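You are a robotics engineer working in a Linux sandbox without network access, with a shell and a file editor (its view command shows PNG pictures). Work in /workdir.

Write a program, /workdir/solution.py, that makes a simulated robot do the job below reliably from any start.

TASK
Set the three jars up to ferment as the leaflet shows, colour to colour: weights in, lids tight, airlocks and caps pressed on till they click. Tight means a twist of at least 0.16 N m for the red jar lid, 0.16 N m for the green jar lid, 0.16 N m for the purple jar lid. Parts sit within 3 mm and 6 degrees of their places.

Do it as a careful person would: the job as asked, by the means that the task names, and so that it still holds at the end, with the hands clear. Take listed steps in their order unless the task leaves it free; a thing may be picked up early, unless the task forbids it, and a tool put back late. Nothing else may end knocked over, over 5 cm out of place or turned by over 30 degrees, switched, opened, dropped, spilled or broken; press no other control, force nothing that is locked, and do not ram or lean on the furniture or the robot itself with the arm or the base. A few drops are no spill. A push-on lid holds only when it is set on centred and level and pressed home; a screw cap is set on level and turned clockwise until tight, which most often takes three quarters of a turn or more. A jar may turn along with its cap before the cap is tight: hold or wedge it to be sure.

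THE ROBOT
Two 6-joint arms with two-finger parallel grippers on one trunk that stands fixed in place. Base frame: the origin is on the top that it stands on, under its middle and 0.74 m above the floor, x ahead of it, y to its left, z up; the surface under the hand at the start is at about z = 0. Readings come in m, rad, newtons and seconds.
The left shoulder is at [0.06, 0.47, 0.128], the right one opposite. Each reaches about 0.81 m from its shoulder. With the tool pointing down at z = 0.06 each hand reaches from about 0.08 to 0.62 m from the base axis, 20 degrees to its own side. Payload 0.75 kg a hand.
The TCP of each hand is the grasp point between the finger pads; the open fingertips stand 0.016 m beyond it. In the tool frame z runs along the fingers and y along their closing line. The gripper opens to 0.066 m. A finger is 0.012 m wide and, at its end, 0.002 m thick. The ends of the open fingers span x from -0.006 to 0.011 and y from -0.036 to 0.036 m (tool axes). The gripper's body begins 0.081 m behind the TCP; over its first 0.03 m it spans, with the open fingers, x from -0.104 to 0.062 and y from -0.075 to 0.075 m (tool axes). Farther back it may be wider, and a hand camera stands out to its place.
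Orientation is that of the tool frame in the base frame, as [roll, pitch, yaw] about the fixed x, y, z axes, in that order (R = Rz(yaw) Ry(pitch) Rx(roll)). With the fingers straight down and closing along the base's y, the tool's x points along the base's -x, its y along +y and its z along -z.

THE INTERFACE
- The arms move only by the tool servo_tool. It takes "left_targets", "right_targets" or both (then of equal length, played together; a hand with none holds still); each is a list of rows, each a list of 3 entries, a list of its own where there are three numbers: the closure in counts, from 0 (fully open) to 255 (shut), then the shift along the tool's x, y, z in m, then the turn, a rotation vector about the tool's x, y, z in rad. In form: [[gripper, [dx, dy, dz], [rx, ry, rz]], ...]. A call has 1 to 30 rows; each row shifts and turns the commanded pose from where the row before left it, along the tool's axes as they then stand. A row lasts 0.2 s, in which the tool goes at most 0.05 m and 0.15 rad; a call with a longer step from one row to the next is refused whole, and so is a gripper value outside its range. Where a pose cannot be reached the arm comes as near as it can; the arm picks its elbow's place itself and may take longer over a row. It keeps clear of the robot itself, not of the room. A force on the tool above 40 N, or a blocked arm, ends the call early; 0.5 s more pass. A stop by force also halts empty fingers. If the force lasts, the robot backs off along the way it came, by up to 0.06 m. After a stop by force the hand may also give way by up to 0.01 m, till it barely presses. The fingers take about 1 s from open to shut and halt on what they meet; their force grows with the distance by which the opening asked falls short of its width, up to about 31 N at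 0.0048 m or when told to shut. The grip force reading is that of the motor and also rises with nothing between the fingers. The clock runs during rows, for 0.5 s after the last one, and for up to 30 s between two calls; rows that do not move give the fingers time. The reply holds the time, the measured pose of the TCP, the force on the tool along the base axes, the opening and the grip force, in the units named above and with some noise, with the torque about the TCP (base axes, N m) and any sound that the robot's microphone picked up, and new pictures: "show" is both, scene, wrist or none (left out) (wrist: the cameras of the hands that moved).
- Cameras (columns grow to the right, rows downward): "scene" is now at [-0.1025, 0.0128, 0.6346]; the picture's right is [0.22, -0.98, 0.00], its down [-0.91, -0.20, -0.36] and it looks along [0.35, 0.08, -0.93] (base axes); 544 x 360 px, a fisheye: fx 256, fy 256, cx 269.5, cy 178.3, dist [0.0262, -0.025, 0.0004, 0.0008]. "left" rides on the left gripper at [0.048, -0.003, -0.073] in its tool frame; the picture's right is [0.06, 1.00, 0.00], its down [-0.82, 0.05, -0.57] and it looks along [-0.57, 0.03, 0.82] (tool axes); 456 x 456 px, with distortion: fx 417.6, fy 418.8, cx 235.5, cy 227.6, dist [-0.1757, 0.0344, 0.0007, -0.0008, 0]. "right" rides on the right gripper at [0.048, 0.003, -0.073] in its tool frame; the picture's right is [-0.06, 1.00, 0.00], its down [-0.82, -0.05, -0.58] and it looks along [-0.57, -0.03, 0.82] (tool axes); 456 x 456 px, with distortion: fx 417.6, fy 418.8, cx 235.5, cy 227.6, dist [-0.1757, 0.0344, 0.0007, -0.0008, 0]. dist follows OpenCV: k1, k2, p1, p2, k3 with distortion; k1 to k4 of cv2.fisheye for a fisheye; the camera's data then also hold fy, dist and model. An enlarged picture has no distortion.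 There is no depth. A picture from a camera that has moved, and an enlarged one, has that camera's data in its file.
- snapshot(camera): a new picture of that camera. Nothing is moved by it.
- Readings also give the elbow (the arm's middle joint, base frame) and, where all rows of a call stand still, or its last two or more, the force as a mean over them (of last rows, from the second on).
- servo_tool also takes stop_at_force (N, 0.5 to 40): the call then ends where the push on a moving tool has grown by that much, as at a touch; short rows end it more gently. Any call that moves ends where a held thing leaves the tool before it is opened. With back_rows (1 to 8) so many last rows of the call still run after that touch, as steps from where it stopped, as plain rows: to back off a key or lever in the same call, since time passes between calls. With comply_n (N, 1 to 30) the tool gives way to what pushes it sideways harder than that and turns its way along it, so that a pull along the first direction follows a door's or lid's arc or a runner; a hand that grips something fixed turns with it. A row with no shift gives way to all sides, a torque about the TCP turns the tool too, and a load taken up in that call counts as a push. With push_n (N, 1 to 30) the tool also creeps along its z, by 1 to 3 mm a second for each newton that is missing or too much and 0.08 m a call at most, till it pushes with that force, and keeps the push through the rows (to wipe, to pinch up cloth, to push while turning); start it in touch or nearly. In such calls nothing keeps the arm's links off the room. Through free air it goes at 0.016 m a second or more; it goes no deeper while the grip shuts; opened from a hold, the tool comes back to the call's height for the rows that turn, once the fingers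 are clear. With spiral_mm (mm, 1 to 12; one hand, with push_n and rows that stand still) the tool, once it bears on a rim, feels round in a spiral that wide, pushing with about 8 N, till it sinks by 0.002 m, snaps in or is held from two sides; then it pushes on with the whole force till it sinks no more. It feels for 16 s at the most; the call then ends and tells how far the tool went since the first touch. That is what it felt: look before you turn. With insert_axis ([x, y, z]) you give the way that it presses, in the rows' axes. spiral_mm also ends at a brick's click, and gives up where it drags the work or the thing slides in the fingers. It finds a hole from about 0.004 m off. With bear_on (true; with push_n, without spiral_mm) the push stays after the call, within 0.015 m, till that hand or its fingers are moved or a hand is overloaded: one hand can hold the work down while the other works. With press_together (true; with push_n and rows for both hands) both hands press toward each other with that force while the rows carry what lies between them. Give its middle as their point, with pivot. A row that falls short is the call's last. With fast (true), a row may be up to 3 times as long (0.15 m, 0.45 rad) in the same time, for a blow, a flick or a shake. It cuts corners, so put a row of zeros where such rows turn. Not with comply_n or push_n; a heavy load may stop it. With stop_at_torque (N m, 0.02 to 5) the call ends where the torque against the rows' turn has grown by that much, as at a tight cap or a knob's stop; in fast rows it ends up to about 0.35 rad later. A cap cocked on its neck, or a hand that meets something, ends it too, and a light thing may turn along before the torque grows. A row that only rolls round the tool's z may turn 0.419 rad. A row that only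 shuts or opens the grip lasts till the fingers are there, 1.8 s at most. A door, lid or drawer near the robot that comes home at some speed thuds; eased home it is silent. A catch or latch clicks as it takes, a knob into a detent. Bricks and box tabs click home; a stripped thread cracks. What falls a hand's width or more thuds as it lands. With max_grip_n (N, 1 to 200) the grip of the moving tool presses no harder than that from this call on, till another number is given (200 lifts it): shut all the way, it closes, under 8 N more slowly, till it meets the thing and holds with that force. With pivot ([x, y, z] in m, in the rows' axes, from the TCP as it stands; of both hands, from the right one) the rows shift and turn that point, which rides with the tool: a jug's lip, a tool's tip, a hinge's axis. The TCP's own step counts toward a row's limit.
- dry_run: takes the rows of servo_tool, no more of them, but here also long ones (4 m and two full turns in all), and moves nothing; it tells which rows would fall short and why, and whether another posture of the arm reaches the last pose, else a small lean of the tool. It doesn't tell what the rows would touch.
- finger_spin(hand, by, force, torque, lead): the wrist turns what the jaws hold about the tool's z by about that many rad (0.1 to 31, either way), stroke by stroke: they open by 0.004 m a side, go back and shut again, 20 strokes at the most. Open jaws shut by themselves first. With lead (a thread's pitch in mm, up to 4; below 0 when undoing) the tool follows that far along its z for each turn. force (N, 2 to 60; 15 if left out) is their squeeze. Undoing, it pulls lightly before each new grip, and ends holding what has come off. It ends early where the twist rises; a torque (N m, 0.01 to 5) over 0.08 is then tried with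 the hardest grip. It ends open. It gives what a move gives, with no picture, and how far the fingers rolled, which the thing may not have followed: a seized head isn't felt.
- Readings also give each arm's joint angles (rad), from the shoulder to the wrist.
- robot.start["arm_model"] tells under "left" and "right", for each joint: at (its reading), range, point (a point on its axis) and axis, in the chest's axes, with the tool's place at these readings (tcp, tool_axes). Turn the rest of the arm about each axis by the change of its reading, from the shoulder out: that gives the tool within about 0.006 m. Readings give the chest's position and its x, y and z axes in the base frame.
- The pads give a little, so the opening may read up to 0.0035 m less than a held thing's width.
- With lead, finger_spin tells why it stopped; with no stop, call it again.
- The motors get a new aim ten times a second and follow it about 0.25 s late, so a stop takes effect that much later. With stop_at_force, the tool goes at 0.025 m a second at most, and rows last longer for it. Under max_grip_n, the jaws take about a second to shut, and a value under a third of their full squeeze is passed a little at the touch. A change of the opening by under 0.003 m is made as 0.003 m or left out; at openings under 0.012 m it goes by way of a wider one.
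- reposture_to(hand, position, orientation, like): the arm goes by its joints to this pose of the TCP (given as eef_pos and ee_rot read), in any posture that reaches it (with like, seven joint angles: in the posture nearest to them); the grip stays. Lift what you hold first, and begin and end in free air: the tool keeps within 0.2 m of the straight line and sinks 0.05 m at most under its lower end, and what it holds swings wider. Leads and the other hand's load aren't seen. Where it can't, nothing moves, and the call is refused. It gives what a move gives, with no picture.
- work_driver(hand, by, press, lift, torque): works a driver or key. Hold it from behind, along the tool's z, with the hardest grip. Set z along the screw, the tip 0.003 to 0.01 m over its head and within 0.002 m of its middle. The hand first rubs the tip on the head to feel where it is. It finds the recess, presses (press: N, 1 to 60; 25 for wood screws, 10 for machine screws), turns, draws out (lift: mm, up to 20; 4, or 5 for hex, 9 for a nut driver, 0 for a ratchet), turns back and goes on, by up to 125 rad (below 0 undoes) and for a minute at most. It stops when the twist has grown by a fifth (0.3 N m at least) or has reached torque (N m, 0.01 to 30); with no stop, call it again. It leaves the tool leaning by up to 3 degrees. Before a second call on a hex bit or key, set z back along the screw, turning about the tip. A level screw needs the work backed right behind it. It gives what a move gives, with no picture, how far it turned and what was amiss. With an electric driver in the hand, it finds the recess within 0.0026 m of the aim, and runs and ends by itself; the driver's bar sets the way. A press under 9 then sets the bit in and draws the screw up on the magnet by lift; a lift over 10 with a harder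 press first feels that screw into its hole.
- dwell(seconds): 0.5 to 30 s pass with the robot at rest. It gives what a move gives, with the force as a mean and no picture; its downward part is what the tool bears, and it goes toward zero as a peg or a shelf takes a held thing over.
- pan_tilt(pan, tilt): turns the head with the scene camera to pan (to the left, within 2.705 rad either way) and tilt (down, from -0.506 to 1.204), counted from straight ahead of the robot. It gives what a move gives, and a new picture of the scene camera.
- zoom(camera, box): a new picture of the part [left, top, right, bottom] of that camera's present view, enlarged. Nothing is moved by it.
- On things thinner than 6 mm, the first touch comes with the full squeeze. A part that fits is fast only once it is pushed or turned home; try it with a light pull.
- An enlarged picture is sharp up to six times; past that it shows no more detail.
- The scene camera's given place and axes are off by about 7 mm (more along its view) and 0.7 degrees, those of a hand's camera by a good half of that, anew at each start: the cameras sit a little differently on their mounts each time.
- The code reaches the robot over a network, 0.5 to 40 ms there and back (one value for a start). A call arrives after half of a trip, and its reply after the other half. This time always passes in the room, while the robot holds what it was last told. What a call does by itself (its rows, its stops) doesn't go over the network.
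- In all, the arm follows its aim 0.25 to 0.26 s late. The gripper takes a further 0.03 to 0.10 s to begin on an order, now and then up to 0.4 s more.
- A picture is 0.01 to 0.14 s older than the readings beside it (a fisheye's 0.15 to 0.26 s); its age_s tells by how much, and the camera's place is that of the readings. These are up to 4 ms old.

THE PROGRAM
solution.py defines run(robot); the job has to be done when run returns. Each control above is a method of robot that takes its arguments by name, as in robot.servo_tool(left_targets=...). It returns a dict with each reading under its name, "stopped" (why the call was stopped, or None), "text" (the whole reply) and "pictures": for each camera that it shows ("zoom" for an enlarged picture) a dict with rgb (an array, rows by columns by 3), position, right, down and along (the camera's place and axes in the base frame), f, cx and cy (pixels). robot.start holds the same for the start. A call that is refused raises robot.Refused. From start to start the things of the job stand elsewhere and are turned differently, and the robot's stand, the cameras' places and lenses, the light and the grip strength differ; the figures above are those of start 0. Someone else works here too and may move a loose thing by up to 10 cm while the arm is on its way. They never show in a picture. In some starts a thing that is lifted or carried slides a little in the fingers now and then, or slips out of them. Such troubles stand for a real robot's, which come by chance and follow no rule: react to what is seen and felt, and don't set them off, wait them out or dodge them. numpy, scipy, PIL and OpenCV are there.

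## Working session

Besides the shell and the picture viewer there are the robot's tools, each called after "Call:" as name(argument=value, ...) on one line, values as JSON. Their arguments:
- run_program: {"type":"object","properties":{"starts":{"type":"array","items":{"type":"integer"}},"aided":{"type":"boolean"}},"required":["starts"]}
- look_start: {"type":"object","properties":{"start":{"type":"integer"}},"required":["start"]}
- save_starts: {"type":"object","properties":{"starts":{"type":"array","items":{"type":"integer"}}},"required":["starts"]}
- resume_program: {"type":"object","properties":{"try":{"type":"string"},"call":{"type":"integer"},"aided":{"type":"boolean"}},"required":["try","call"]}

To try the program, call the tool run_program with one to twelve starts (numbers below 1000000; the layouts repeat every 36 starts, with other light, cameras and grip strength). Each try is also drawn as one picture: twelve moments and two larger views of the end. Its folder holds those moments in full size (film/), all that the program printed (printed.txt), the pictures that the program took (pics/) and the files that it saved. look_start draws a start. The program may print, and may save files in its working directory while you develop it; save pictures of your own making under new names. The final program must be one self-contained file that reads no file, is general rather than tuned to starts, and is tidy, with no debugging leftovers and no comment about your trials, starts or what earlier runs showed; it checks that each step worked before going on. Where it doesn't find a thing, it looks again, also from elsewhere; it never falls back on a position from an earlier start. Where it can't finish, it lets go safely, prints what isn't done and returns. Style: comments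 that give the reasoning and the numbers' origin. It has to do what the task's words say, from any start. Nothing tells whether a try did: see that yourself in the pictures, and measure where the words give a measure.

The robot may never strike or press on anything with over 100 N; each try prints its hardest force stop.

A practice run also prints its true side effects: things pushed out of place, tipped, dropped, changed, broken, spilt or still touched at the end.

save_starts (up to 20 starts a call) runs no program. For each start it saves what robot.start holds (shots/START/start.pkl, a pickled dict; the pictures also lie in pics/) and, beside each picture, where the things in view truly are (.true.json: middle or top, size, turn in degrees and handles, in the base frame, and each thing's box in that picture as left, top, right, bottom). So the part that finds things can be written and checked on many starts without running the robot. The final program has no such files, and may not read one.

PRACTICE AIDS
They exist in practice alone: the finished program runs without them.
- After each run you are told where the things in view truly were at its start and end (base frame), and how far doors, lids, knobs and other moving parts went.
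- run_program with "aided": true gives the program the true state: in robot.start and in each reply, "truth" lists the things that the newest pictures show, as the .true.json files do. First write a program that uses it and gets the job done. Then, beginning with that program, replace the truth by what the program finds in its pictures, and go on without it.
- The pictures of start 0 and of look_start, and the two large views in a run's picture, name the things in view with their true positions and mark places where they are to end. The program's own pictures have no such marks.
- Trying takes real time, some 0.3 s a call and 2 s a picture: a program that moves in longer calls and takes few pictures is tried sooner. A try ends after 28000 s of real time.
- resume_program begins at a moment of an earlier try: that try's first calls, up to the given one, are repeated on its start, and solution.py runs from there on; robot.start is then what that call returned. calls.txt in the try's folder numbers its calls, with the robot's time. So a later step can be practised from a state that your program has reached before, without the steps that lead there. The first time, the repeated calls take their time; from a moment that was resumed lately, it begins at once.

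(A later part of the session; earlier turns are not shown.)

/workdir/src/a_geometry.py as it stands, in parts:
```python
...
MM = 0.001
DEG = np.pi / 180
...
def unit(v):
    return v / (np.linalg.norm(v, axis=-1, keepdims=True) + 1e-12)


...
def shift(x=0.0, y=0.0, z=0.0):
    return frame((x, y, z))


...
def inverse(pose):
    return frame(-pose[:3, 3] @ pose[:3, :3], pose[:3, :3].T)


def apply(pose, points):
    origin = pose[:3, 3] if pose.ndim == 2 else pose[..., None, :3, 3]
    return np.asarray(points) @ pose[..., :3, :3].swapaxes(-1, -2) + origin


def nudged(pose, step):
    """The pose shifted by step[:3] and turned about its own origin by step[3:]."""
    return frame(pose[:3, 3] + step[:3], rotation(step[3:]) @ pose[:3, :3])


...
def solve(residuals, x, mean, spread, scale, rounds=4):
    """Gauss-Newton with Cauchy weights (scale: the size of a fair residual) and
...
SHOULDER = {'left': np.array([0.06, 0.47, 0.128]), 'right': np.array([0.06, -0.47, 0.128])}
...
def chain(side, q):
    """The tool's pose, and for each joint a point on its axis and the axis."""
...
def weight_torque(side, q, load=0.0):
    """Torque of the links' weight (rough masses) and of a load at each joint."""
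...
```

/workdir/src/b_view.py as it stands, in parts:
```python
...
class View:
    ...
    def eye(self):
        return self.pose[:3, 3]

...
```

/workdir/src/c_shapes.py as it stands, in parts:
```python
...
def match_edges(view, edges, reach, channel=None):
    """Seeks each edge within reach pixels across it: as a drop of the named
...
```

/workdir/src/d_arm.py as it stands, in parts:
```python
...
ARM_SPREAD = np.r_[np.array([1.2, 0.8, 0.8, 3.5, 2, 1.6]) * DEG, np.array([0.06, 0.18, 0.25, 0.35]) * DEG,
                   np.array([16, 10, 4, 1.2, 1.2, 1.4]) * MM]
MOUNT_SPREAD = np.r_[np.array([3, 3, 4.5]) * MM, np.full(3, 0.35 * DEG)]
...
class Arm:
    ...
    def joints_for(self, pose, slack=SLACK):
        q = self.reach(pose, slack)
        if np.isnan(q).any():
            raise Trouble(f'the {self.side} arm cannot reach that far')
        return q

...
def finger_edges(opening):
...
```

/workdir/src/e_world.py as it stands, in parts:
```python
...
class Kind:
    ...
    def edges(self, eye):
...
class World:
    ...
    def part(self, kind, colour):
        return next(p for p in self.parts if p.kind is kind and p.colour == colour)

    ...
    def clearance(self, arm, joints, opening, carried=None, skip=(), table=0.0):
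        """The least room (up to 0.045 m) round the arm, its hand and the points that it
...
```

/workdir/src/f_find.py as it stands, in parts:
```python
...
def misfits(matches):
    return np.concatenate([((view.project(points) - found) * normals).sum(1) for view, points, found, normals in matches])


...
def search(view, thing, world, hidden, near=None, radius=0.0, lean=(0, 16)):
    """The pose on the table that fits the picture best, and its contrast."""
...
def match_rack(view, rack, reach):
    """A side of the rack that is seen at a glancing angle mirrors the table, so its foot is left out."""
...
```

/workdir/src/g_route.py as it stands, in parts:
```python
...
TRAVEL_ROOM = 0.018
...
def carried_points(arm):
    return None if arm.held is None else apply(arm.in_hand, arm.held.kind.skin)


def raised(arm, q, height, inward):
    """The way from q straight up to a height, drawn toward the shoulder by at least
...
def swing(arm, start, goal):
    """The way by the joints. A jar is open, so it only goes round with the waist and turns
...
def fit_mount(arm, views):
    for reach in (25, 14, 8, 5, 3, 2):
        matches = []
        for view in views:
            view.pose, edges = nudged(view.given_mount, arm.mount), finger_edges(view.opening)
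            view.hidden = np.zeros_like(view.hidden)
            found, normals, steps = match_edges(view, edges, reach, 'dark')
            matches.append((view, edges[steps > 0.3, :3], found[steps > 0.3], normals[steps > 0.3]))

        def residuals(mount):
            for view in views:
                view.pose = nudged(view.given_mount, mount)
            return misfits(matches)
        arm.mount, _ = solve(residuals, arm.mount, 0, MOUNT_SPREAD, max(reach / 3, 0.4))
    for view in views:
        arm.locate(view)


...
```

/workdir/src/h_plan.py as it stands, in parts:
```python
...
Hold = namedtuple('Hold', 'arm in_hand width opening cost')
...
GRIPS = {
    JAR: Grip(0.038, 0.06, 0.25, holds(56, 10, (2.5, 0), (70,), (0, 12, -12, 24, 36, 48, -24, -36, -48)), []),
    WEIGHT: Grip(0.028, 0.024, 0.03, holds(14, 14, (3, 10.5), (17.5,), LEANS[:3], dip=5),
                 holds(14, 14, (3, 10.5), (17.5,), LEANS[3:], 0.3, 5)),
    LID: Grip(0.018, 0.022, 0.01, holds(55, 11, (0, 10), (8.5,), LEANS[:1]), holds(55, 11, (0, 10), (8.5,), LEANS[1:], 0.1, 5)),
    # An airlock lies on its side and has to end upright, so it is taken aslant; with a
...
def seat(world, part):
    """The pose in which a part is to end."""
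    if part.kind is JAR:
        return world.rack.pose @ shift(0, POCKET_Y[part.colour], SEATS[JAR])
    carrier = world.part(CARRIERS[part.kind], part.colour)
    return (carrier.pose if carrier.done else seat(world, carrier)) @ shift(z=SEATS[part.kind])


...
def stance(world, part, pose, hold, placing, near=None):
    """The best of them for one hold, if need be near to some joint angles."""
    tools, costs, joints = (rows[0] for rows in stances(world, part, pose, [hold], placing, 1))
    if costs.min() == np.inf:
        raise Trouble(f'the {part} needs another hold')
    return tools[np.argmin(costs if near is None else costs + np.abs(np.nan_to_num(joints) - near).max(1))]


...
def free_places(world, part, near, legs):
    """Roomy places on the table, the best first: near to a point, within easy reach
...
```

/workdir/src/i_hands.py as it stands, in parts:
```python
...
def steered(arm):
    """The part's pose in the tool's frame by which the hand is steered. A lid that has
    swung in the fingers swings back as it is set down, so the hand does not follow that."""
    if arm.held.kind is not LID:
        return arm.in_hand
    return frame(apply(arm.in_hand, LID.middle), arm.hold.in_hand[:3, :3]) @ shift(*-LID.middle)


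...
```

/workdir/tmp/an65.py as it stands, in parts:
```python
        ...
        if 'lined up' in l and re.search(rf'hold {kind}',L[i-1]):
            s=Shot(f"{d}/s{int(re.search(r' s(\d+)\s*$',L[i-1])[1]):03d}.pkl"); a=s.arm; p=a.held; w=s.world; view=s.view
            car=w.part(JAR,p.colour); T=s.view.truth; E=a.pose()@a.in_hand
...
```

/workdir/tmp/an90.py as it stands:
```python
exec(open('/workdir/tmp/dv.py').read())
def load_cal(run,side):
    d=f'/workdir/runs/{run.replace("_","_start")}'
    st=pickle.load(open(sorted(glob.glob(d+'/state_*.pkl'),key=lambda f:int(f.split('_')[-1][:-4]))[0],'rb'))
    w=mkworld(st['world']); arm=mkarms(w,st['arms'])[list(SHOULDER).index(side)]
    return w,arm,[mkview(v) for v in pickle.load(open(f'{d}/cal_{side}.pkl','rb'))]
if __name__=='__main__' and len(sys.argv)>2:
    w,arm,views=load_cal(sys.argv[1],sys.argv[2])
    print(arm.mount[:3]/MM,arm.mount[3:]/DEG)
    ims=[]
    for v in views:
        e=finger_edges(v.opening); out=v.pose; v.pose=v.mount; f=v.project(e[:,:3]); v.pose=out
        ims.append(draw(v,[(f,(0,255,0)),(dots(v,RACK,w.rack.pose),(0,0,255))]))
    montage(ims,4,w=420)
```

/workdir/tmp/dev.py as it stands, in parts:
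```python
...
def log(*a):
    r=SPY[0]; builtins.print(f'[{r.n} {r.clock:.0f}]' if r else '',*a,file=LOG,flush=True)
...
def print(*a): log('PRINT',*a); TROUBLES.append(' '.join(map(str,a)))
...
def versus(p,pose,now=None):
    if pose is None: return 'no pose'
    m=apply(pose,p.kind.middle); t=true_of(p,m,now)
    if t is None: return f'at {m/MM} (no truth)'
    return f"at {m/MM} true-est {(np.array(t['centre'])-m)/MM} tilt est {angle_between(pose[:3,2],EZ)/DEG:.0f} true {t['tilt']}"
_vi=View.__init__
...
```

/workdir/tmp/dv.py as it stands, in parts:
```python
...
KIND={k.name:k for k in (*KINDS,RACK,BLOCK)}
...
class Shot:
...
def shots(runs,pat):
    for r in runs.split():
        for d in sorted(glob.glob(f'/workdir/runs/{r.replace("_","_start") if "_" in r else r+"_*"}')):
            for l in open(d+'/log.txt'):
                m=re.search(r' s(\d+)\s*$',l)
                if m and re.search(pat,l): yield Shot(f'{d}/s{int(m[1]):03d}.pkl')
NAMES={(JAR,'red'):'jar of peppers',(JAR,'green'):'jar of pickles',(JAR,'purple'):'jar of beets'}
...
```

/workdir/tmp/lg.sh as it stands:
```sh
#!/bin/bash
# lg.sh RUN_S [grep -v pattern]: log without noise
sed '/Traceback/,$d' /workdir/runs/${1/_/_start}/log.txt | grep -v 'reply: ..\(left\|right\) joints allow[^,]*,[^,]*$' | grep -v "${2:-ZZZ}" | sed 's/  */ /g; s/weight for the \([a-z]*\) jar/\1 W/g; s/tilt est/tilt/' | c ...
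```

View /workdir/tmp/g.png

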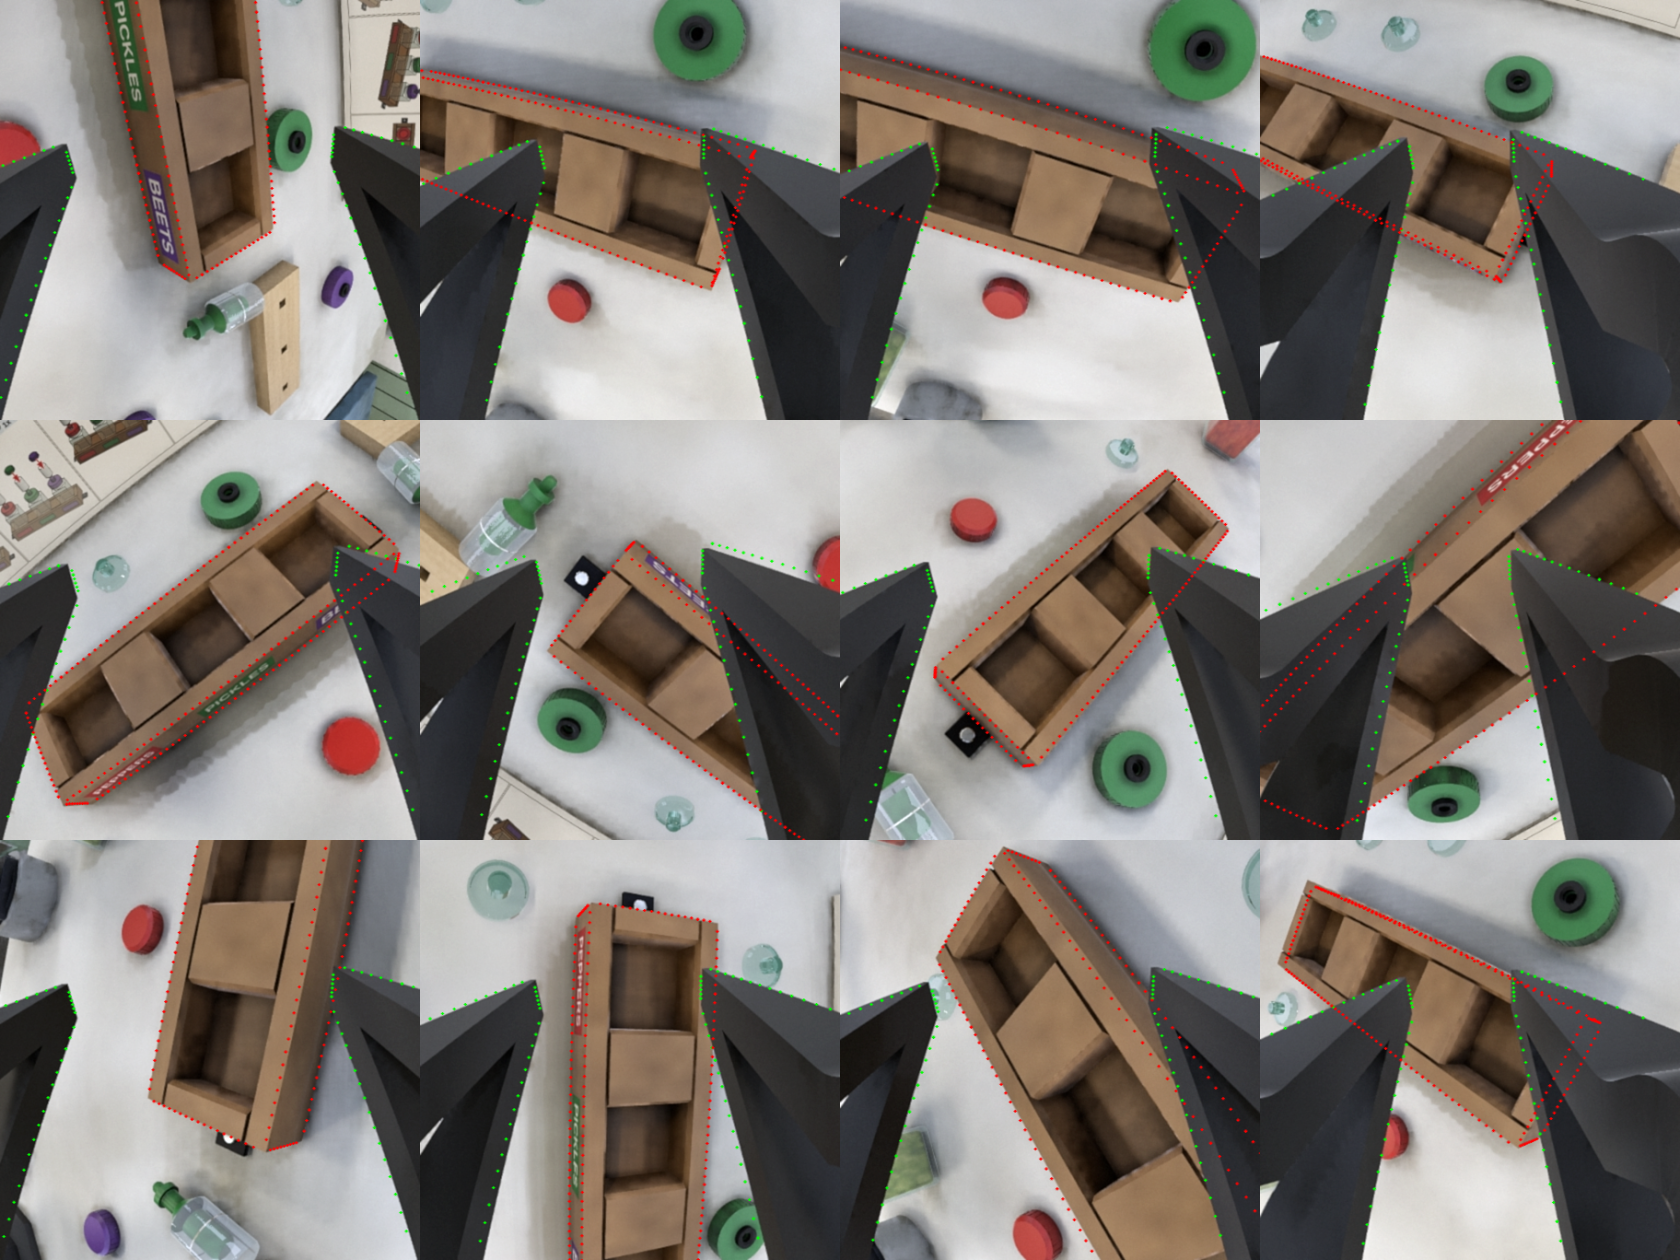

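```bash
cd /workdir && cat > tmp/an91.py <<'EOF'
# collect (per run/side): calibration views' matches + check points (part middle in camera frame, q, load, truth)
exec(open('/workdir/tmp/an90.py').read().split("if __name__")[0])
out={}
for d in sorted(glob.glob('/workdir/runs/03[56]_*')):
    run=d.split('/')[-1].replace('_start','_')
    if not glob.glob(d+'/state_*.pkl'): continue
    checks={'left':[],'right':[]}
    for l in open(d+'/log.txt'):
        m=re.search(r' s(\d+)\s*$',l)
        if not m or not re.search(r'\] +(hold|sight) ',l) or 'LOST' in l or 'true-est' not in l: continue
        D=pickle.load(open(f'{d}/s{int(m[1]):03d}.pkl','rb')); v=D['view']
        side='right' if v['given_mount'][1,3]>0 else 'left'
        hold='hold' in l
        k,pose=D['sets'][1 if hold else 0]; kind=KIND[k]
        err=np.array(re.search(r'true-est \[([^\]]*)\]',l)[1].split(),float)*MM
        mid=apply(pose,kind.middle)
        load=D['arms'][list(SHOULDER).index(side)]['load']
        checks[side].append(dict(q=v['q'],load=load,cam=apply(inverse(v['pose']),mid),true=mid+err,kind=k,hold=hold,given=v['given_mount'],err=err))
    out[run]=checks
pickle.dump(out,open('/workdir/tmp/checks.pkl','wb'))
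for run,c in out.items():
    for side in c:
        e=np.array([x['err'] for x in c[side] if x['hold'] and x['true'][2]>0.09 and x['kind'] in('lid','weight')]).reshape(-1,3)/MM
        a=np.array([x['err'] for x in c[side] if x['hold'] and x['true'][2]>0.09 and x['kind'] in('airlock','cap')]).reshape(-1,3)/MM
        t=np.array([x['err'] for x in c[side] if x['true'][2]<0.06]).reshape(-1,3)/MM
        f=lambda e: '%2d xy %.1f max %.1f z %.1f'%(len(e),np.sqrt((e[:,:2]**2).sum(1).mean()),np.hypot(*e[:,:2].T).max(),np.sqrt((e[:,2]**2).mean())) if len(e) else ' '*23
        print(run.ljust(7),side[0],'lid/W',f(e),'| air/cap',f(a),'| table',f(t))
EOF
python tmp/an91.py
```

```text
035_0   l lid/W 10 xy 0.8 max 1.2 z 0.7 | air/cap  2 xy 1.3 max 1.5 z 0.3 | table 16 xy 1.1 max 2.0 z 0.8
035_0   r lid/W  5 xy 2.0 max 2.2 z 1.0 | air/cap 12 xy 2.6 max 3.3 z 0.6 | table 25 xy 1.8 max 4.0 z 1.5
035_10  l lid/W 12 xy 2.0 max 2.6 z 1.2 | air/cap  6 xy 1.6 max 1.8 z 0.3 | table 26 xy 1.6 max 2.8 z 0.7
035_10  r lid/W  3 xy 0.8 max 1.1 z 0.3 | air/cap  2 xy 1.5 max 1.7 z 0.5 | table 20 xy 1.3 max 2.6 z 0.5
035_2   l lid/W  2 xy 1.9 max 2.3 z 1.5 | air/cap                         | table 13 xy 1.2 max 1.8 z 1.6
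035_2   r lid/W 15 xy 2.2 max 2.9 z 1.3 | air/cap 12 xy 1.8 max 2.9 z 0.4 | table 34 xy 1.6 max 2.6 z 1.1
035_3   l lid/W 10 xy 2.3 max 2.9 z 1.7 | air/cap  2 xy 2.5 max 2.8 z 1.1 | table 20 xy 2.2 max 3.4 z 2.8
035_3   r lid/W  5 xy 1.4 max 1.7 z 0.8 | air/cap  8 xy 1.2 max 2.2 z 1.0 | table 27 xy 1.7 max 2.8 z 1.1
035_34  l lid/W 12 xy 2.3 max 3.2 z 0.9 | air/cap  4 xy 2.4 max 3.1 z 0.5 | table 17 xy 2.1 max 3.3 z 1.2
035_34  r lid/W  3 xy 1.0 max 1.2 z 0.2 | air/cap  8 xy 0.9 max 1.7 z 0.7 | table 20 xy 0.8 max 1.6 z 0.4
035_4   l lid/W  7 xy 1.7 max 2.3 z 0.8 | air/cap                         | table  9 xy 1.0 max 1.5 z 0.9
035_4   r lid/W  8 xy 1.0 max 1.7 z 0.9 | air/cap 12 xy 1.2 max 1.7 z 0.5 | table 24 xy 1.5 max 3.3 z 2.0
035_6   l lid/W 12 xy 2.8 max 4.0 z 0.9 | air/cap  4 xy 1.4 max 2.2 z 0.8 | table 19 xy 2.8 max 3.9 z 1.6
035_6   r lid/W  3 xy 0.5 max 0.7 z 0.7 | air/cap  8 xy 0.9 max 1.7 z 0.7 | table 24 xy 0.7 max 1.2 z 1.1
035_8   l lid/W  7 xy 1.0 max 1.6 z 0.8 | air/cap  5 xy 0.8 max 1.2 z 1.0 | table 13 xy 1.3 max 2.0 z 1.2
035_8   r lid/W  5 xy 2.5 max 3.0 z 1.2 | air/cap  4 xy 1.0 max 1.4 z 0.8 | table 16 xy 2.1 max 3.5 z 1.3
035_9   l lid/W  7 xy 0.9 max 1.6 z 1.9 | air/cap                         | table  9 xy 1.1 max 1.6 z 1.5
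035_9   r lid/W 10 xy 1.1 max 1.4 z 1.4 | air/cap 12 xy 1.4 max 2.2 z 0.6 | table 32 xy 0.8 max 1.8 z 0.8
036_10  l lid/W 12 xy 1.6 max 2.0 z 1.4 | air/cap  6 xy 1.0 max 1.3 z 0.5 | table 25 xy 1.4 max 2.3 z 1.1
036_10  r lid/W  3 xy 0.5 max 0.6 z 0.5 | air/cap  6 xy 1.0 max 1.3 z 0.7 | table 27 xy 1.4 max 2.7 z 0.6
036_11  l lid/W 10 xy 1.2 max 1.9 z 0.7 | air/cap  4 xy 1.3 max 1.5 z 0.7 | table 21 xy 1.4 max 3.2 z 1.5
036_11  r lid/W  5 xy 1.6 max 2.1 z 0.9 | air/cap  8 xy 1.2 max 1.7 z 0.4 | table 23 xy 1.4 max 2.6 z 0.8
036_14  l lid/W  7 xy 1.3 max 2.2 z 1.7 | air/cap  2 xy 0.5 max 0.6 z 1.4 | table 14 xy 1.7 max 2.5 z 1.9
036_14  r lid/W 12 xy 0.9 max 1.3 z 0.7 | air/cap 10 xy 0.7 max 1.1 z 0.6 | table 24 xy 1.4 max 3.0 z 1.3
036_19  l lid/W  7 xy 2.0 max 2.6 z 0.6 | air/cap  4 xy 1.4 max 2.0 z 0.4 | table 17 xy 1.9 max 2.4 z 1.1
036_19  r lid/W 28 xy 3.5 max 4.2 z 0.9 | air/cap 16 xy 5.1 max 7.1 z 1.5 | table 25 xy 4.8 max 7.1 z 2.4
036_21  l lid/W 10 xy 1.0 max 1.8 z 0.9 | air/cap  4 xy 0.8 max 0.9 z 0.6 | table 19 xy 1.2 max 2.1 z 1.0
036_21  r lid/W  5 xy 0.9 max 1.2 z 1.3 | air/cap  8 xy 0.8 max 1.1 z 0.6 | table 23 xy 1.2 max 2.3 z 1.2
036_22  l lid/W 11 xy 1.3 max 2.1 z 0.8 | air/cap  2 xy 0.6 max 0.8 z 0.2 | table 13 xy 1.7 max 2.5 z 1.0
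036_22  r lid/W  5 xy 1.3 max 1.6 z 0.9 | air/cap 10 xy 1.9 max 2.6 z 0.9 | table 28 xy 2.2 max 3.9 z 1.2
036_25  l lid/W  7 xy 1.4 max 2.3 z 1.1 | air/cap  2 xy 0.6 max 0.7 z 0.7 | table 14 xy 1.4 max 2.5 z 1.0
036_25  r lid/W  8 xy 1.0 max 1.7 z 1.2 | air/cap 10 xy 1.0 max 1.7 z 0.5 | table 27 xy 1.0 max 1.8 z 0.8
036_3   l lid/W 10 xy 1.4 max 2.4 z 0.9 | air/cap  2 xy 1.2 max 1.5 z 0.2 | table 20 xy 1.3 max 2.6 z 1.8
036_3   r lid/W  5 xy 1.8 max 2.3 z 0.6 | air/cap 10 xy 1.9 max 2.6 z 0.5 | table 28 xy 1.5 max 2.7 z 0.8
036_5   l lid/W  7 xy 1.0 max 1.7 z 1.5 | air/cap  2 xy 0.8 max 0.8 z 0.2 | table 11 xy 1.3 max 2.0 z 1.4
036_5   r lid/W  8 xy 2.0 max 2.3 z 1.0 | air/cap 12 xy 2.2 max 2.8 z 1.4 | table 23 xy 2.0 max 3.4 z 1.5
036_8   l lid/W 10 xy 1.1 max 1.6 z 0.8 | air/cap  6 xy 1.1 max 1.6 z 0.6 | table 17 xy 1.5 max 3.3 z 1.1
036_8   r lid/W  5 xy 1.0 max 1.6 z 1.3 | air/cap  6 xy 0.7 max 0.9 z 0.6 | table 25 xy 1.0 max 2.2 z 0.9
```

```bash
cd /workdir && cat > tmp/an92.py <<'EOF'
exec(open('/workdir/tmp/an90.py').read().split("if __name__")[0])
CH=pickle.load(open('/workdir/tmp/checks.pkl','rb'))
def evaluate(run,side,pose_of,mount):
    E=[];K=[]
    for c in CH[run][side]:
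        p=apply(pose_of(c['q'],c['load'])@nudged(c['given'],mount),c['cam']); E.append((c['true']-p)/MM); K.append(0 if c['true'][2]<0.06 else 1 if c['kind'] in('lid','weight','jar') else 2)
    E=np.array(E);K=np.array(K)
    return np.array([[np.sqrt((E[K==k,:2]**2).sum(1).mean()),np.sqrt((E[K==k,2]**2).mean())] if (K==k).any() else [np.nan]*2 for k in range(3)]).ravel()
def finger_matches(views,mount,reach=2):
    out=[]
    for view in views:
        v=copy.copy(view); v.pose=nudged(view.given_mount,mount); v.hidden=np.zeros_like(view.hidden); edges=finger_edges(view.opening)
        found,normals,steps=match_edges(v,edges,reach,'dark'); out.append((v,edges[steps>0.3,:3],found[steps>0.3],normals[steps>0.3]))
    return out
class Model:
    # error: 16 as before, tool rot x,y (2), base tilt (2), link lengths upper, fore (2), axis twists: elbow x,z(2), wrist x (1); mount (6)
    def __init__(s,side): s.side=side
    def pose(s,q,load,x):
        e=x[:16]; q=q+e[:6]+np.r_[0,e[6:10],0]*weight_torque(s.side,q,load)
        T,pts,ax=chain(s.side,q); T=T.copy()
        T[:3,3]+=x[20]*unit(pts[2]-pts[1])+x[21]*unit(pts[3]-pts[2])
        B=shift(*SHOULDER[s.side])@nudged(np.eye(4),np.r_[0,0,0,x[18],x[19],0])@shift(*-SHOULDER[s.side])
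        return shift(*e[10:13])@B@T@nudged(np.eye(4),np.r_[e[13:],x[16],x[17],0])
def fit(run,side,spread,joint=True,verbose=False,fscale=0.5):
    w,arm,views=load_cal(run,side); M=Model(side); x=np.r_[arm.error,np.zeros(6),arm.mount]
    keep=[]
    for v in views:
        v.pose=M.pose(v.q,0,x)@nudged(v.given_mount,x[22:]); m=match_rack(v,w.rack,3)
        if len(m[1])>20: keep.append(v)
    fm=finger_matches(views,x[22:])
    sp=np.array(spread); mean=np.zeros(28)
    if not joint: sp[22:]=1e-7; mean[22:]=arm.mount
    def res(x):
        for v in keep: v.pose=M.pose(v.q,0,x)@nudged(v.given_mount,x[22:])
        for m in fm: m[0].pose=nudged(m[0].given_mount,x[22:])
        return np.r_[misfits(ms),misfits(fm)*0.5/fscale]
    for scale,reach in ((1,4),(1,3),(0.6,2),(0.5,2)):
        ms=[match_rack(v,w.rack,reach) for v in keep]
        x,_=solve(res,x,mean,sp,scale,3); res(x)
    r=np.array([np.median(np.abs(misfits([m]))) for m in ms])
    ev=evaluate(run,side,lambda q,l:M.pose(q,l,x),x[22:])
    if verbose: print(np.round(r*10),'fingers %.2f'%np.median(np.abs(misfits(fm))),'\n  off',x[:6]/DEG,'sag',x[6:10]/DEG,'foot',x[10:13]/MM,'tool',x[13:16]/MM,'rot',x[16:20]/DEG,'len',x[20:22]/MM,'mount',x[22:25]/MM,x[25:]/DEG,'\n  ',ev)
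    return ev,r.mean(),x
T=1e-7
def SP(rot=T,tilt=T,ln=T,mrot=0.35,tool=None):
    a=ARM_SPREAD.copy()
    if tool: a[13:]=tool*MM
    return np.r_[a,[rot*DEG]*2,[tilt*DEG]*2,[ln*MM]*2,MOUNT_SPREAD[:3],[mrot*DEG]*3]
if __name__=='__main__' and len(sys.argv)>2:
    run,side=sys.argv[1:3]
    for name,sp,j in (('base',SP(),False),('joint',SP(),True),('rot',SP(rot=1),False),('tilt',SP(tilt=0.5),False),('len',SP(ln=2),False),('all',SP(1,0.5,2),True)):
        print(name); fit(run,side,sp,j,True)
EOF
python tmp/an92.py 036_19 right
```

```text
base
[7. 7. 4. 1. 9. 2. 4. 6. 2. 5. 7. 3.] fingers 0.79 
  off [ 0.01 -0.75  0.44  0.17 -0.09 -1.18] sag [ 0.07  0.05 -0.21 -0.05] foot [ -4.73 -12.34   2.47] tool [-0.4   4.76  0.26] rot [-0. -0.  0. -0.] len [ 0. -0.] mount [-3.75  6.34  4.26] [1.13 0.37 1.07] 
   [4.75 2.33 3.33 0.92 5.06 1.53]
joint
[2. 1. 3. 2. 3. 2. 3. 4. 2. 3. 2. 2.] fingers 0.74 
  off [ 0.08 -0.32  0.63  0.05  0.35 -0.95] sag [-0.   -0.03 -0.17 -0.1 ] foot [ -3.02 -10.08  -0.55] tool [ 0.9   0.32 -0.21] rot [-0. -0.  0.  0.] len [ 0. -0.] mount [-3.41  4.13  5.03] [-0.04 -0.11  0.23] 
   [0.78 1.68 0.6  0.7  0.73 0.51]
rot
[2. 1. 2. 2. 2. 2. 2. 4. 2. 3. 2. 2.] fingers 0.79 
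  off [ 0.1  -0.38  0.75  0.05  0.35 -1.83] sag [ 0.   -0.05 -0.16 -0.11] foot [-2.73 -9.94 -0.7 ] tool [ 0.57 -0.04  0.26] rot [-1.23 -0.49  0.    0.  ] len [ 0. -0.] mount [-3.75  6.34  4.26] [1.13 0.37 1.07] 
   [0.74 1.71 0.63 0.68 0.66 0.48]
tilt
[5. 8. 5. 1. 9. 2. 4. 4. 2. 2. 7. 3.] fingers 0.79 
  off [ 0.06  0.24  0.48  0.18 -0.13 -1.1 ] sag [ 0.04 -0.01 -0.03  0.14] foot [ -5.42 -13.08   1.91] tool [-0.21  4.89  0.46] rot [-0.   -0.    0.41 -0.7 ] len [ 0. -0.] mount [-3.75  6.34  4.26] [1.13 0.37 1.07] 
   [4.78 2.   3.27 0.89 5.63 1.43]
len
[7. 9. 4. 1. 7. 1. 4. 8. 2. 6. 8. 3.] fingers 0.79 
  off [-0.02 -0.26 -0.28  0.18 -0.11 -1.17] sag [ 0.03  0.17  0.   -0.06] foot [ -4.65 -11.83   2.91] tool [-0.39  4.78  0.7 ] rot [-0. -0. -0. -0.] len [ 0.25 -1.87] mount [-3.75  6.34  4.26] [1.13 0.37 1.07] 
   [4.53 3.18 3.17 0.9  5.19 1.34]
all
[2. 1. 2. 1. 2. 2. 2. 6. 1. 2. 1. 3.] fingers 0.70 
  off [ 0.11  0.56  0.35  0.03  0.28 -1.75] sag [-0.02  0.04  0.29  0.18] foot [ -4.11 -12.56   1.72] tool [ 0.05 -0.24  2.58] rot [-1.02 -0.21  0.59 -0.19] len [1.58 1.44] mount [-3.65  6.03  4.74] [0.86 0.16 1.01] 
   [1.58 2.23 1.43 0.87 1.54 0.47]
```

```bash
cd /workdir && cat > tmp/an93.py <<'EOF'
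import sys; args=sys.argv[1:]; sys.argv=sys.argv[:1]
exec(open('/workdir/tmp/an92.py').read())
V={'base':(SP(),False,0.5),'joint':(SP(),True,0.5),'joint2':(SP(),True,2),'joint6':(SP(),True,6),'rot':(SP(rot=1),False,0.5),'joint2len':(SP(ln=1.5),True,2),'joint2rot':(SP(rot=0.3),True,2),'joint2tilt':(SP(tilt=0.3),True,2)}
R={}
for run in CH:
    for side in args:
        if len(CH[run][side])<10: continue
        for n,(sp,j,fs) in V.items(): R[run,side,n]=fit(run,side,sp,j,False,fs)
pickle.dump(R,open(f'/workdir/tmp/calvar_{args[0]}.pkl','wb'))
EOF
export OMP_NUM_THREADS=1 OPENBLAS_NUM_THREADS=1; (timeout 560 python tmp/an93.py left &  timeout 560 python tmp/an93.py right; wait); cat > tmp/an94.py <<'EOF'
import pickle,numpy as np
np.set_printoptions(precision=2,suppress=True,linewidth=200)
R=pickle.load(open('/workdir/tmp/calvar_left.pkl','rb'))|pickle.load(open('/workdir/tmp/calvar_right.pkl','rb'))
for n in dict.fromkeys(k[2] for k in R):
    E=np.array([v[0] for k,v in R.items() if k[2]==n]); r=np.mean([v[1] for k,v in R.items() if k[2]==n]); X=np.array([v[2] for k,v in R.items() if k[2]==n])
    print(n.ljust(11),'px %.3f'%r,'mean',np.nanmean(E,0),'max',np.nanmax(E,0))
    print('      tool',X[:,13:16].mean(0)*1e3,X[:,13:16].std(0)*1e3,'mrot',np.degrees(X[:,25:].mean(0)),np.degrees(X[:,25:].std(0)),'extra',np.degrees(X[:,16:20].mean(0)),np.degrees(X[:,16:20].std(0)),X[:,20:22].mean(0)*1e3)
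EOF
python tmp/an94.py
```

```text
base        px 0.294 mean [1.61 1.24 1.49 0.99 1.42 0.65] max [4.75 2.83 3.33 1.57 5.06 1.53]
      tool [-0.62  0.19  1.28] [0.58 1.16 0.95] mrot [-0.05  0.05  0.07] [0.35 0.26 0.46] extra [-0. -0. -0.  0.] [0. 0. 0. 0.] [0. 0.]
joint       px 0.225 mean [1.21 1.26 1.08 1.05 1.   0.59] max [2.49 2.31 2.03 1.58 1.56 1.06]
      tool [-0.26  0.03  1.48] [0.46 0.41 0.94] mrot [-0.11 -0.1   0.04] [0.22 0.29 0.36] extra [-0. -0. -0.  0.] [0. 0. 0. 0.] [0. 0.]
joint2      px 0.222 mean [1.22 1.27 1.08 1.06 1.01 0.6 ] max [2.51 2.41 1.94 1.64 1.64 1.01]
      tool [-0.22  0.03  1.48] [0.43 0.39 0.91] mrot [-0.11 -0.11  0.04] [0.21 0.29 0.32] extra [-0. -0. -0.  0.] [0. 0. 0. 0.] [0. 0.]
joint6      px 0.221 mean [1.22 1.28 1.08 1.07 1.02 0.61] max [2.53 2.44 2.   1.67 1.74 1.01]
      tool [-0.19  0.04  1.4 ] [0.41 0.39 0.85] mrot [-0.11 -0.12  0.01] [0.21 0.29 0.24] extra [-0. -0. -0.  0.] [0. 0. 0. 0.] [0. 0.]
rot         px 0.222 mean [1.22 1.28 1.08 1.07 1.02 0.61] max [2.53 2.45 1.98 1.68 1.76 1.01]
      tool [-0.24  0.03  1.52] [0.41 0.4  0.88] mrot [-0.05  0.05  0.07] [0.35 0.26 0.46] extra [-0.05 -0.16 -0.    0.  ] [0.32 0.23 0.   0.  ] [0. 0.]
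joint2len   px 0.210 mean [1.5  1.39 1.24 1.13 1.08 0.61] max [2.4  3.23 2.08 1.85 1.81 1.29]
      tool [-0.38  0.02  1.95] [0.45 0.36 1.11] mrot [-0.11 -0.11  0.04] [0.21 0.3  0.32] extra [-0. -0. -0.  0.] [0. 0. 0. 0.] [0.52 0.43]
joint2rot   px 0.222 mean [1.22 1.28 1.08 1.07 1.02 0.6 ] max [2.53 2.44 1.99 1.67 1.72 1.01]
      tool [-0.22  0.03  1.48] [0.42 0.4  0.91] mrot [-0.07 -0.    0.06] [0.26 0.22 0.37] extra [-0.04 -0.11 -0.    0.  ] [0.21 0.16 0.   0.  ] [0. 0.]
joint2tilt  px 0.197 mean [1.23 1.21 1.03 1.03 0.91 0.58] max [2.52 3.63 3.03 1.55 2.32 1.09]
      tool [-0.23  0.11  1.33] [0.42 0.41 0.78] mrot [-0.08 -0.11  0.06] [0.21 0.29 0.32] extra [-0.   -0.   -0.08  0.15] [0.   0.   0.34 0.3 ] [0. 0.]
```

```bash
cd /workdir && mkdir -p old/src_ctx9 && cp src/*.py old/src_ctx9/ && cat tmp/ed.py
tmp/lg.sh 036_3 'twist' | grep -B7 -A7 "no clear way"
```

```text
def sub(fn, old, new):
    s=open(fn).read(); assert s.count(old)==1,(fn,old,s.count(old)); open(fn,'w').write(s.replace(old,new))
def between(fn, a, b, new):
    s=open(fn).read(); assert s.count(a)==1,(fn,a,s.count(a)); i=s.index(a); j=s.index(b,i) if b else len(s); open(fn,'w').write(s[:i]+new+s[j:])
A,B,C,D,W,F,G,H,I,J,K=['/workdir/src/'+n+'.py' for n in 'a_geometry b_view c_shapes d_arm e_world f_find g_route h_plan i_hands j_fit k_job'.split()]
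V='/workdir/tmp/dev.py'
[583 1052] confirm green airlock True [-1. -0.2 1. ] [-0.1 -0.6] at [343.5 54.5 159.3] true-est [-0. 0. 0.7] tilt 0 true 0 turned 0 s74
[583 1052] ======== fit red airlock (state 583) cpu 121
[593 1061] changed: green airlock [343.5 54.5 160. ] tilt 0 from [ 498. -227.2 16. ]
[593 1061] survey 0.1s 6 of 6 
[593 1061] pick red airlock right tilt 55 open 45 h 49 cost 3.5 cpu 124
[597 1071] sight red airlock chg [0.5 0.3 0.2] at [ 142.3 -327.3 16. ] true-est [-0.1 -0.5 -0. ] tilt 90 true 90 cap:1 s76
[603 1081] hold red airlock w=30.2 sc 0.76 chg [-0.3 -0.6 -1.5] [-0. 0. 0.1] at [ 143.7 -326.7 29.6] true-est [-1.5 -0.2 -0.6] tilt 90 true 90 s77
[603 1081] PRINT red airlock: no clear way for the right arm
[605 1090] hold red airlock w=30.2 sc 0.73 chg [-0.3 1. 0.1] [ 0.1 -0.1 -0.4] at [ 180.7 -238.9 33.9] true-est [ 0.4 1.1 -0.9] tilt 90 true 90 s78
[607 1094] lower to -2.0 off [0.7 0.7 1. ] [ 0.2 -0. -0.1] F [ 2. -3. 16.] Tz 0.21 w 30.2
[607 1094] let go red airlock off [0.7 0.7 1. ] [ 0.2 -0. -0.1] F [ 2. -3. 16.] Tz 0.21 w 30.2
[618 1101] changed: red airlock [ 175.1 -244.8 16. ] tilt 90 from [ 142.2 -327.9 16. ]
[618 1101] survey 0.1s 6 of 6 
[618 1101] pick red airlock right tilt -60 open 45 h 49 cost 2.3 cpu 133
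[622 1111] sight red airlock chg [-4.7 -3.6 0.5] at [ 175.3 -243.6 16.5] true-est [-0.3 -1.2 -0.5] tilt 90 true 90 s80
--
[775 1366] confirm red cap True [-1.3 -0.3 0.1] [0.2 0.1] at [343.2 159.5 197.5] true-est [0. 0. 0.5] tilt 0 true 0 turned 0 s102
[775 1366] ======== fit green cap (state 775) cpu 172
[784 1370] changed: red airlock cap [343.2 159.5 198. ] tilt 0 from [ 300.9 -151.5 7. ]
[784 1370] survey 0.1s 3 of 3 
[784 1370] pick green cap right tilt -36 open 51 h 13 cost 3.2 cpu 174
[786 1379] sight green cap chg [ 0. 0.2 -0. ] at [ 84.5 -343.4 7.1] true-est [-0.2 -1.6 -0.1] tilt 0 true 0 s103
[791 1386] hold green cap w=36.7 sc 0.77 chg [ 0.3 -0.8 -0.5] [-0.3 0.6 -0.4] at [ 85.2 -342.3 20.7] true-est [-0.9 -1.6 0.3] tilt 1 true 0 s104
[791 1386] PRINT green cap: no clear way for the right arm
[793 1392] hold green cap w=36.7 sc 0.77 chg [-0.3 0.2 0.2] [-0.1 -0.4 -0.1] at [ 139.3 -220.1 24.6] true-est [-1.3 -0.8 0.4] tilt 1 true 1 s105
[797 1396] lower to -2.0 off [-0.1 -0.3 0.2] [-0.3 0.3 -0. ] F [ 2. 3. 15.] Tz -0.20 w 36.7
[797 1396] let go green cap off [-0.1 -0.3 0.2] [-0.3 0.3 -0. ] F [ 2. 3. 15.] Tz -0.20 w 36.7
[808 1404] changed: green airlock cap [ 139. -221.9 7. ] tilt 0 from [ 84.3 -345. 7. ]
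[808 1404] survey 0.1s 3 of 3 
[808 1404] pick green cap right tilt 36 open 51 h 13 cost 1.6 cpu 181
[810 1412] sight green cap chg [-1.2 -2.6 0.4] at [ 138.8 -222.6 7.4] true-est [ 0.2 0.7 -0.4] tilt 0 true 0 s106
```

```bash
cd /workdir && cat > tmp/an95.py <<'EOF'
exec(open('/workdir/tmp/dv.py').read())
def explain(world,arm,goal,opening):
    carried=carried_points(arm)
    at_ends=world.clearance(arm,[arm.q,goal],opening,carried); ends=np.array([arm.pose()[:3,3],arm.pose(goal)[:3,3]])
    print('q',arm.q,'goal',goal,'ends',ends.ravel()/MM,'room',at_ends/MM)
    lowest=ends[:,2].min()
    for inward in (0,0.06,0.14,0.22,-0.06,-0.12):
        s=''
        for height in np.arange(lowest,0.36,0.02):
            up,down=raised(arm,arm.q,height,inward),raised(arm,goal,height,inward)
            over=up and down and swing(arm,up[-1],down[-1])
            if not over: s+='  U ' if not up else '  D ' if not down else '  S '; continue
            path=np.array(up+over[1:-1]+down[::-1]); gone=np.linalg.norm(arm.pose(path)[:,None,:3,3]-ends,axis=2)
            needed=np.minimum((at_ends-2*MM+0.15*gone).min(1),TRAVEL_ROOM); r=world.clearance(arm,path,opening,carried)-needed
            s+='%3d%s'%(round(r.min()/MM),'u' if r.argmin()<len(up) else 'd' if r.argmin()>=len(path)-len(down) else 's')
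        print('%5.2f'%inward,s)
if __name__=='__main__':
  for run,n,goal in (('036_3',77,None),('036_3',104,None),('036_10',99,(0.22,0.1))):
    s=Shot(run,n); w,arm=s.world,s.arm; arm.hold=Hold(arm,*arm.hold[1:]); part=arm.held
    if goal is None: tool=stance(w,part,seat(w,part),arm.hold._replace(in_hand=steered(arm)),True); rise=GRIPS[part.kind].rise
    else:
        pose=next(free_places(w,part,part.home[:3,3],[[arm.hold]]))[0]; tool=stance(w,part,pose,arm.hold._replace(in_hand=steered(arm)),True); rise=0.018
    explain(w,arm,arm.joints_for(shift(z=rise)@tool),arm.opening)
EOF
python tmp/an95.py
```

```text
q [ 1.13  0.11  2.3  -0.1   1.32 -0.09] goal [ 1.32  0.85  0.64 -0.77  1.    0.9 ] ends [ 148.58 -312.23   31.71  341.12  159.06  190.61] room [8.49 7.99]
 0.00 -34s-31s-30s-31s-32s-34s-33s-31s-33s-29s-22s-17s-12u  U   U   U   U 
 0.06 -53u-64u-52u-42u-37u-37u-37u-32u-28s-26u-24u-23u-22u  U   U   U   U 
 0.14 -76u-83u-93u-98u-93u-84u-75u-68u-62u-57u-50u  U   U   U   U   U   U 
 0.22 -95u-96s-101s-101s-97u-100u-93u-88u  U   U   U   U   U   U   U   U   U 
-0.06 -31s-31s-31s-31s-30s-30s-31s-32s-33s-32s-25s-22s  D   U   U   U   U 
-0.12   D   D   D   D   D   D   D   D   D   D   D   D   D   U   U   U   U 
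q [ 1.38  0.02  2.45 -0.02  1.29 -0.1 ] goal [0.98 0.44 1.08 0.27 1.05 2.57] ends [  85.9  -333.6    30.58  342.77   45.83  225.44] room [-5.75  9.82]
 0.00 -21s-21s-20s-18s-16s-14u-14u-15u-15u-14u-15u-15u-15u  U   U   U   U 
 0.06 -48u-50u-55u-45u-43u-45u-48u-42u-36u-34u-29u-29u  U   U   U   U   U 
 0.14 -91u-82u-85u-94u-93u-90u-82u-77u-72u-64u  U   U   U   U   U   U   U 
 0.22   U   U -99s-93s-95u  U   U   U   U   U   U   U   U   U   U   U   U 
-0.06 -27s-25s-23s-21s-18s-18s-17s-15s-13s-11s -1u -2u -3u  U   U   U   U 
-0.12   D   D   D   D   D   D   D   D   D   D   D   D   D   U   U   U   U 
q [-0.6   0.78  1.12 -0.6   1.39  1.28] goal [-1.16  0.01  2.33  0.02  0.29  0.04] ends [417.48  86.59  39.05 207.   130.96  45.57] room [ 3.67 18.19]
 0.00 -44s-43s-41s-39s-32s-32s-32s-34s-33s-25s-31u-29u-23u  U   U   U   U 
 0.06 -56s-39s-38s-37s-34s-35s-30s-31s-30s-22s-16u-22u-31u-30u-31u-32u-32u
 0.14 -45s-46s-41u-42u-42u-40u-35u-33u-29u-28u-31u-32u-32u-32u-31u-31u-32u
 0.22 -51d-51d-51d-43d-41u-44u-41u-42u-40u-38u-34u-33u-30u-28u-30u-30u-32u
-0.06 -58s-41s-44s-36s-34s-33s-31s-33s  U   U   U   U   U   U   U   U   U 
-0.12   U   U   U   U   U   U   U   U   U   U   U   U   U   U   U   U   U 
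```

```bash
cd /workdir && cat > tmp/an96.py <<'EOF'
import glob,re,sys
for d in sorted(glob.glob('/workdir/runs/03[0-9]_*')+glob.glob('/workdir/runs/04[0-9]_*')):
    if len(sys.argv)>1 and d.split('/')[-1][:3] not in sys.argv[1].split(): continue
    try: L=open(d+'/log.txt').read().split('\n')
    except: continue
    out=[];seq=[];part='';stop=''
    for l in L:
        m=re.search(r'pick (\w+) (airlock|cap) (\w+) tilt (-?\d+)',l)
        if m: part=m[2][0].upper()+m[1][0]+m[3][0]
        m=re.search(r'bear (\d+) off \[([^\]]*)\] \[[^\]]*\] F \[([^\]]*)\]',l)
        if m: seq.append((int(m[1]),float(m[2].split()[2]),float(m[3].split()[2])))
        if seq and 'force' in l and 'reply' in l: stop='!'
        if seq and ('let go' in l or 'did not click' in l):
            out.append('%s %d%s%s(%.0f,%.0f)'%(part,seq[-1][0],stop,'X' if 'click' in l else '',seq[-1][2],seq[-1][1]-seq[0][1])); seq=[]; stop=''
    print(d.split('/')[-1].replace('start','').ljust(7),' '.join(out))
EOF
python tmp/an96.py
```

```text
030_1   
030_11  
030_12  
030_13  
030_7   
030_9   
031_1    18(17,-2)  15(27,-1)  15(18,-1)  6(16,-1)  12(24,-1)  6(16,-1)
031_12   18(25,-1)  9(16,-0)
031_13   24!X(2,0)  12(24,-1)  6(19,-1)
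031_15   18(23,-1)  15(15,-1)  18(23,-2)  21(30,-2)  6(4,-0)  15(18,-2)
031_16   12(15,-1)  12(23,-1)  15(31,-2)  15(20,-1)
031_17   18(21,-1)  27!X(-5,-1)  12(17,-1)
031_7    24!(-0,-3)  15(21,-1)  15(23,-2)  12(16,-1)
031_9    12(20,-2)  21(27,-1)  15!(4,-0)  27(29,-12)
032_12  Agr 18(24,-1) Arr 24!(-2,-1) Crl 12(15,-1) Cgr 12(26,-1)
032_13  Agl 18(28,-1) Arl 15(26,-1) Apl 24(30,-2) Crl 6(18,-1) Cgl 18(34,-1) Cpr 9(16,-1)
032_16  Agr 12(19,-1) Arl 15(26,-1) Apl 21(26,-1) Crl 12(23,-1) Cgr 15(18,-1) Cpr 12(21,-1)
032_17  Agr 18(26,-1) Arl 12(23,-1) Apr 12(17,-1) Crr 15(22,-1) Cgr 12(24,-1) Cpr 15(22,-1)
032_2   
032_24  Agr 15(23,-1) Apr 21(23,-2) Cgl 9(17,-1) Cpr 18(28,-1)
032_26  Agr 15(21,-1) Arl 15(28,-1) Apr 15(18,-1) Crl 15(27,-2) Cgl 24(28,-10) Cpr 9(13,-1)
032_28  Agr 18(28,-1) Arr 18(23,-1) Apr 15(28,-1) Crr 18(24,-2) Cgr 18(30,-1) Cpr 12(22,-2)
032_7   Agr 12(18,-1) Arl 15(25,-2) Apl 12(14,-1) Crl 9(16,-1) Cgr 15(22,-1) Cpr 9(14,-0)
032_9   
035_0   Agr 18(26,-2) Arr 15(20,-1) Apr 15(16,-2) Crl 15(22,-1) Cgr 6(16,-1) Cpr 12(24,-1)
035_10  Agr 15(24,-1) Arl 15(30,-1) Crl 21(33,-2) Cgl 9(10,-1)
035_2   Agr 12(18,-1) Arr 24(32,-1) Apr 21(34,-1) Crr 12(18,-1) Cgr 18(27,-2) Cpr 6(9,-1)
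035_3   Agr 21(28,-1) Arr 18(23,-2) Apr 18(26,-2) Crl 9(10,-1) Cpr 15(14,-1)
035_34  Agr 15(17,-1) Arl 12(22,-1) Apr 18(20,-2) Crl 21(32,-2) Cgr 15!(1,-1) Cpr 21!(-4,-3)
035_4   Agr 21(27,-2) Arr 18(16,-1) Apr 12(17,-0) Crr 12(16,-1) Cgr 18(33,-2) Cpr 12(13,-1)
035_5   
035_6   Agr 18(23,-1) Arl 9(20,-1) Apr 21(27,-1) Crl 15(22,-1) Cgr 18(30,-1) Cpr 18(23,-2)
035_8   Arr 12(22,-1) Apr 18(24,-2) Crl 6(19,-1) Cpl 15(26,-1)
035_9   Agr 18(24,-1) Arr 18(22,-1) Apr 15(22,-1) Crr 15(22,-1) Cgr 24(30,-15) Cpr 24!(-4,-9)
036_10  Agr 12(19,-1) Arl 15(27,-1) Apr 15(18,-1) Crl 18(31,-1) Cgl 12(24,-1) Cpr 18(28,-1)
036_11  Agr 15(24,-1) Arl 21(28,-1) Apr 24(28,-1) Crl 6(18,-1) Cgr 18(29,-1) Cpr 15(25,-1)
036_14  Agr 15(22,-1) Arr 12(16,0) Apr 18(26,-1) Crl 15(28,-2) Cgr 21!(0,-2) Cpr 12(25,-1)
036_19  Agr 15(20,-1) Arr 12(16,-1) Apr 12(20,-1) Crl 21X(28,-7) Crl 30(30,-13) Cgr 12(18,-2) Cpr 12(26,-2)
036_21  Agr 18(24,-1) Arr 15(16,-1) Apr 18(22,-0) Crl 6(14,-1) Cgl 9(16,-1) Cpr 21(30,-3)
036_22  Agr 21(23,-2) Arr 12(16,-1) Apr 18(25,-2) Crl 18(25,-1) Cgr 9(24,-1) Cpr 18(29,-1)
036_25  Agr 18(24,-1) Arr 15(20,-1) Apr 15(27,-1) Crl 3(13,0) Cgr 15(25,-1) Cpr 15(23,-1)
036_3   Agr 24!(0,-1) Arr 18(26,-1) Apr 21(26,-2) Crl 9(18,-1) Cgr 15(28,-1) Cpr 15(27,-1)
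036_5   Agr 21(27,-1) Arr 18(27,-1) Apr 18(26,-1) Crl 18(28,-1) Cgr 9(12,-1) Cpr 3(11,0)
036_8   Agr 21(22,-1) Arl 9(22,-1) Apr 15(22,-2) Crl 12(27,-1) Cgr 9(25,-1) Cpl 15(25,-1)
```

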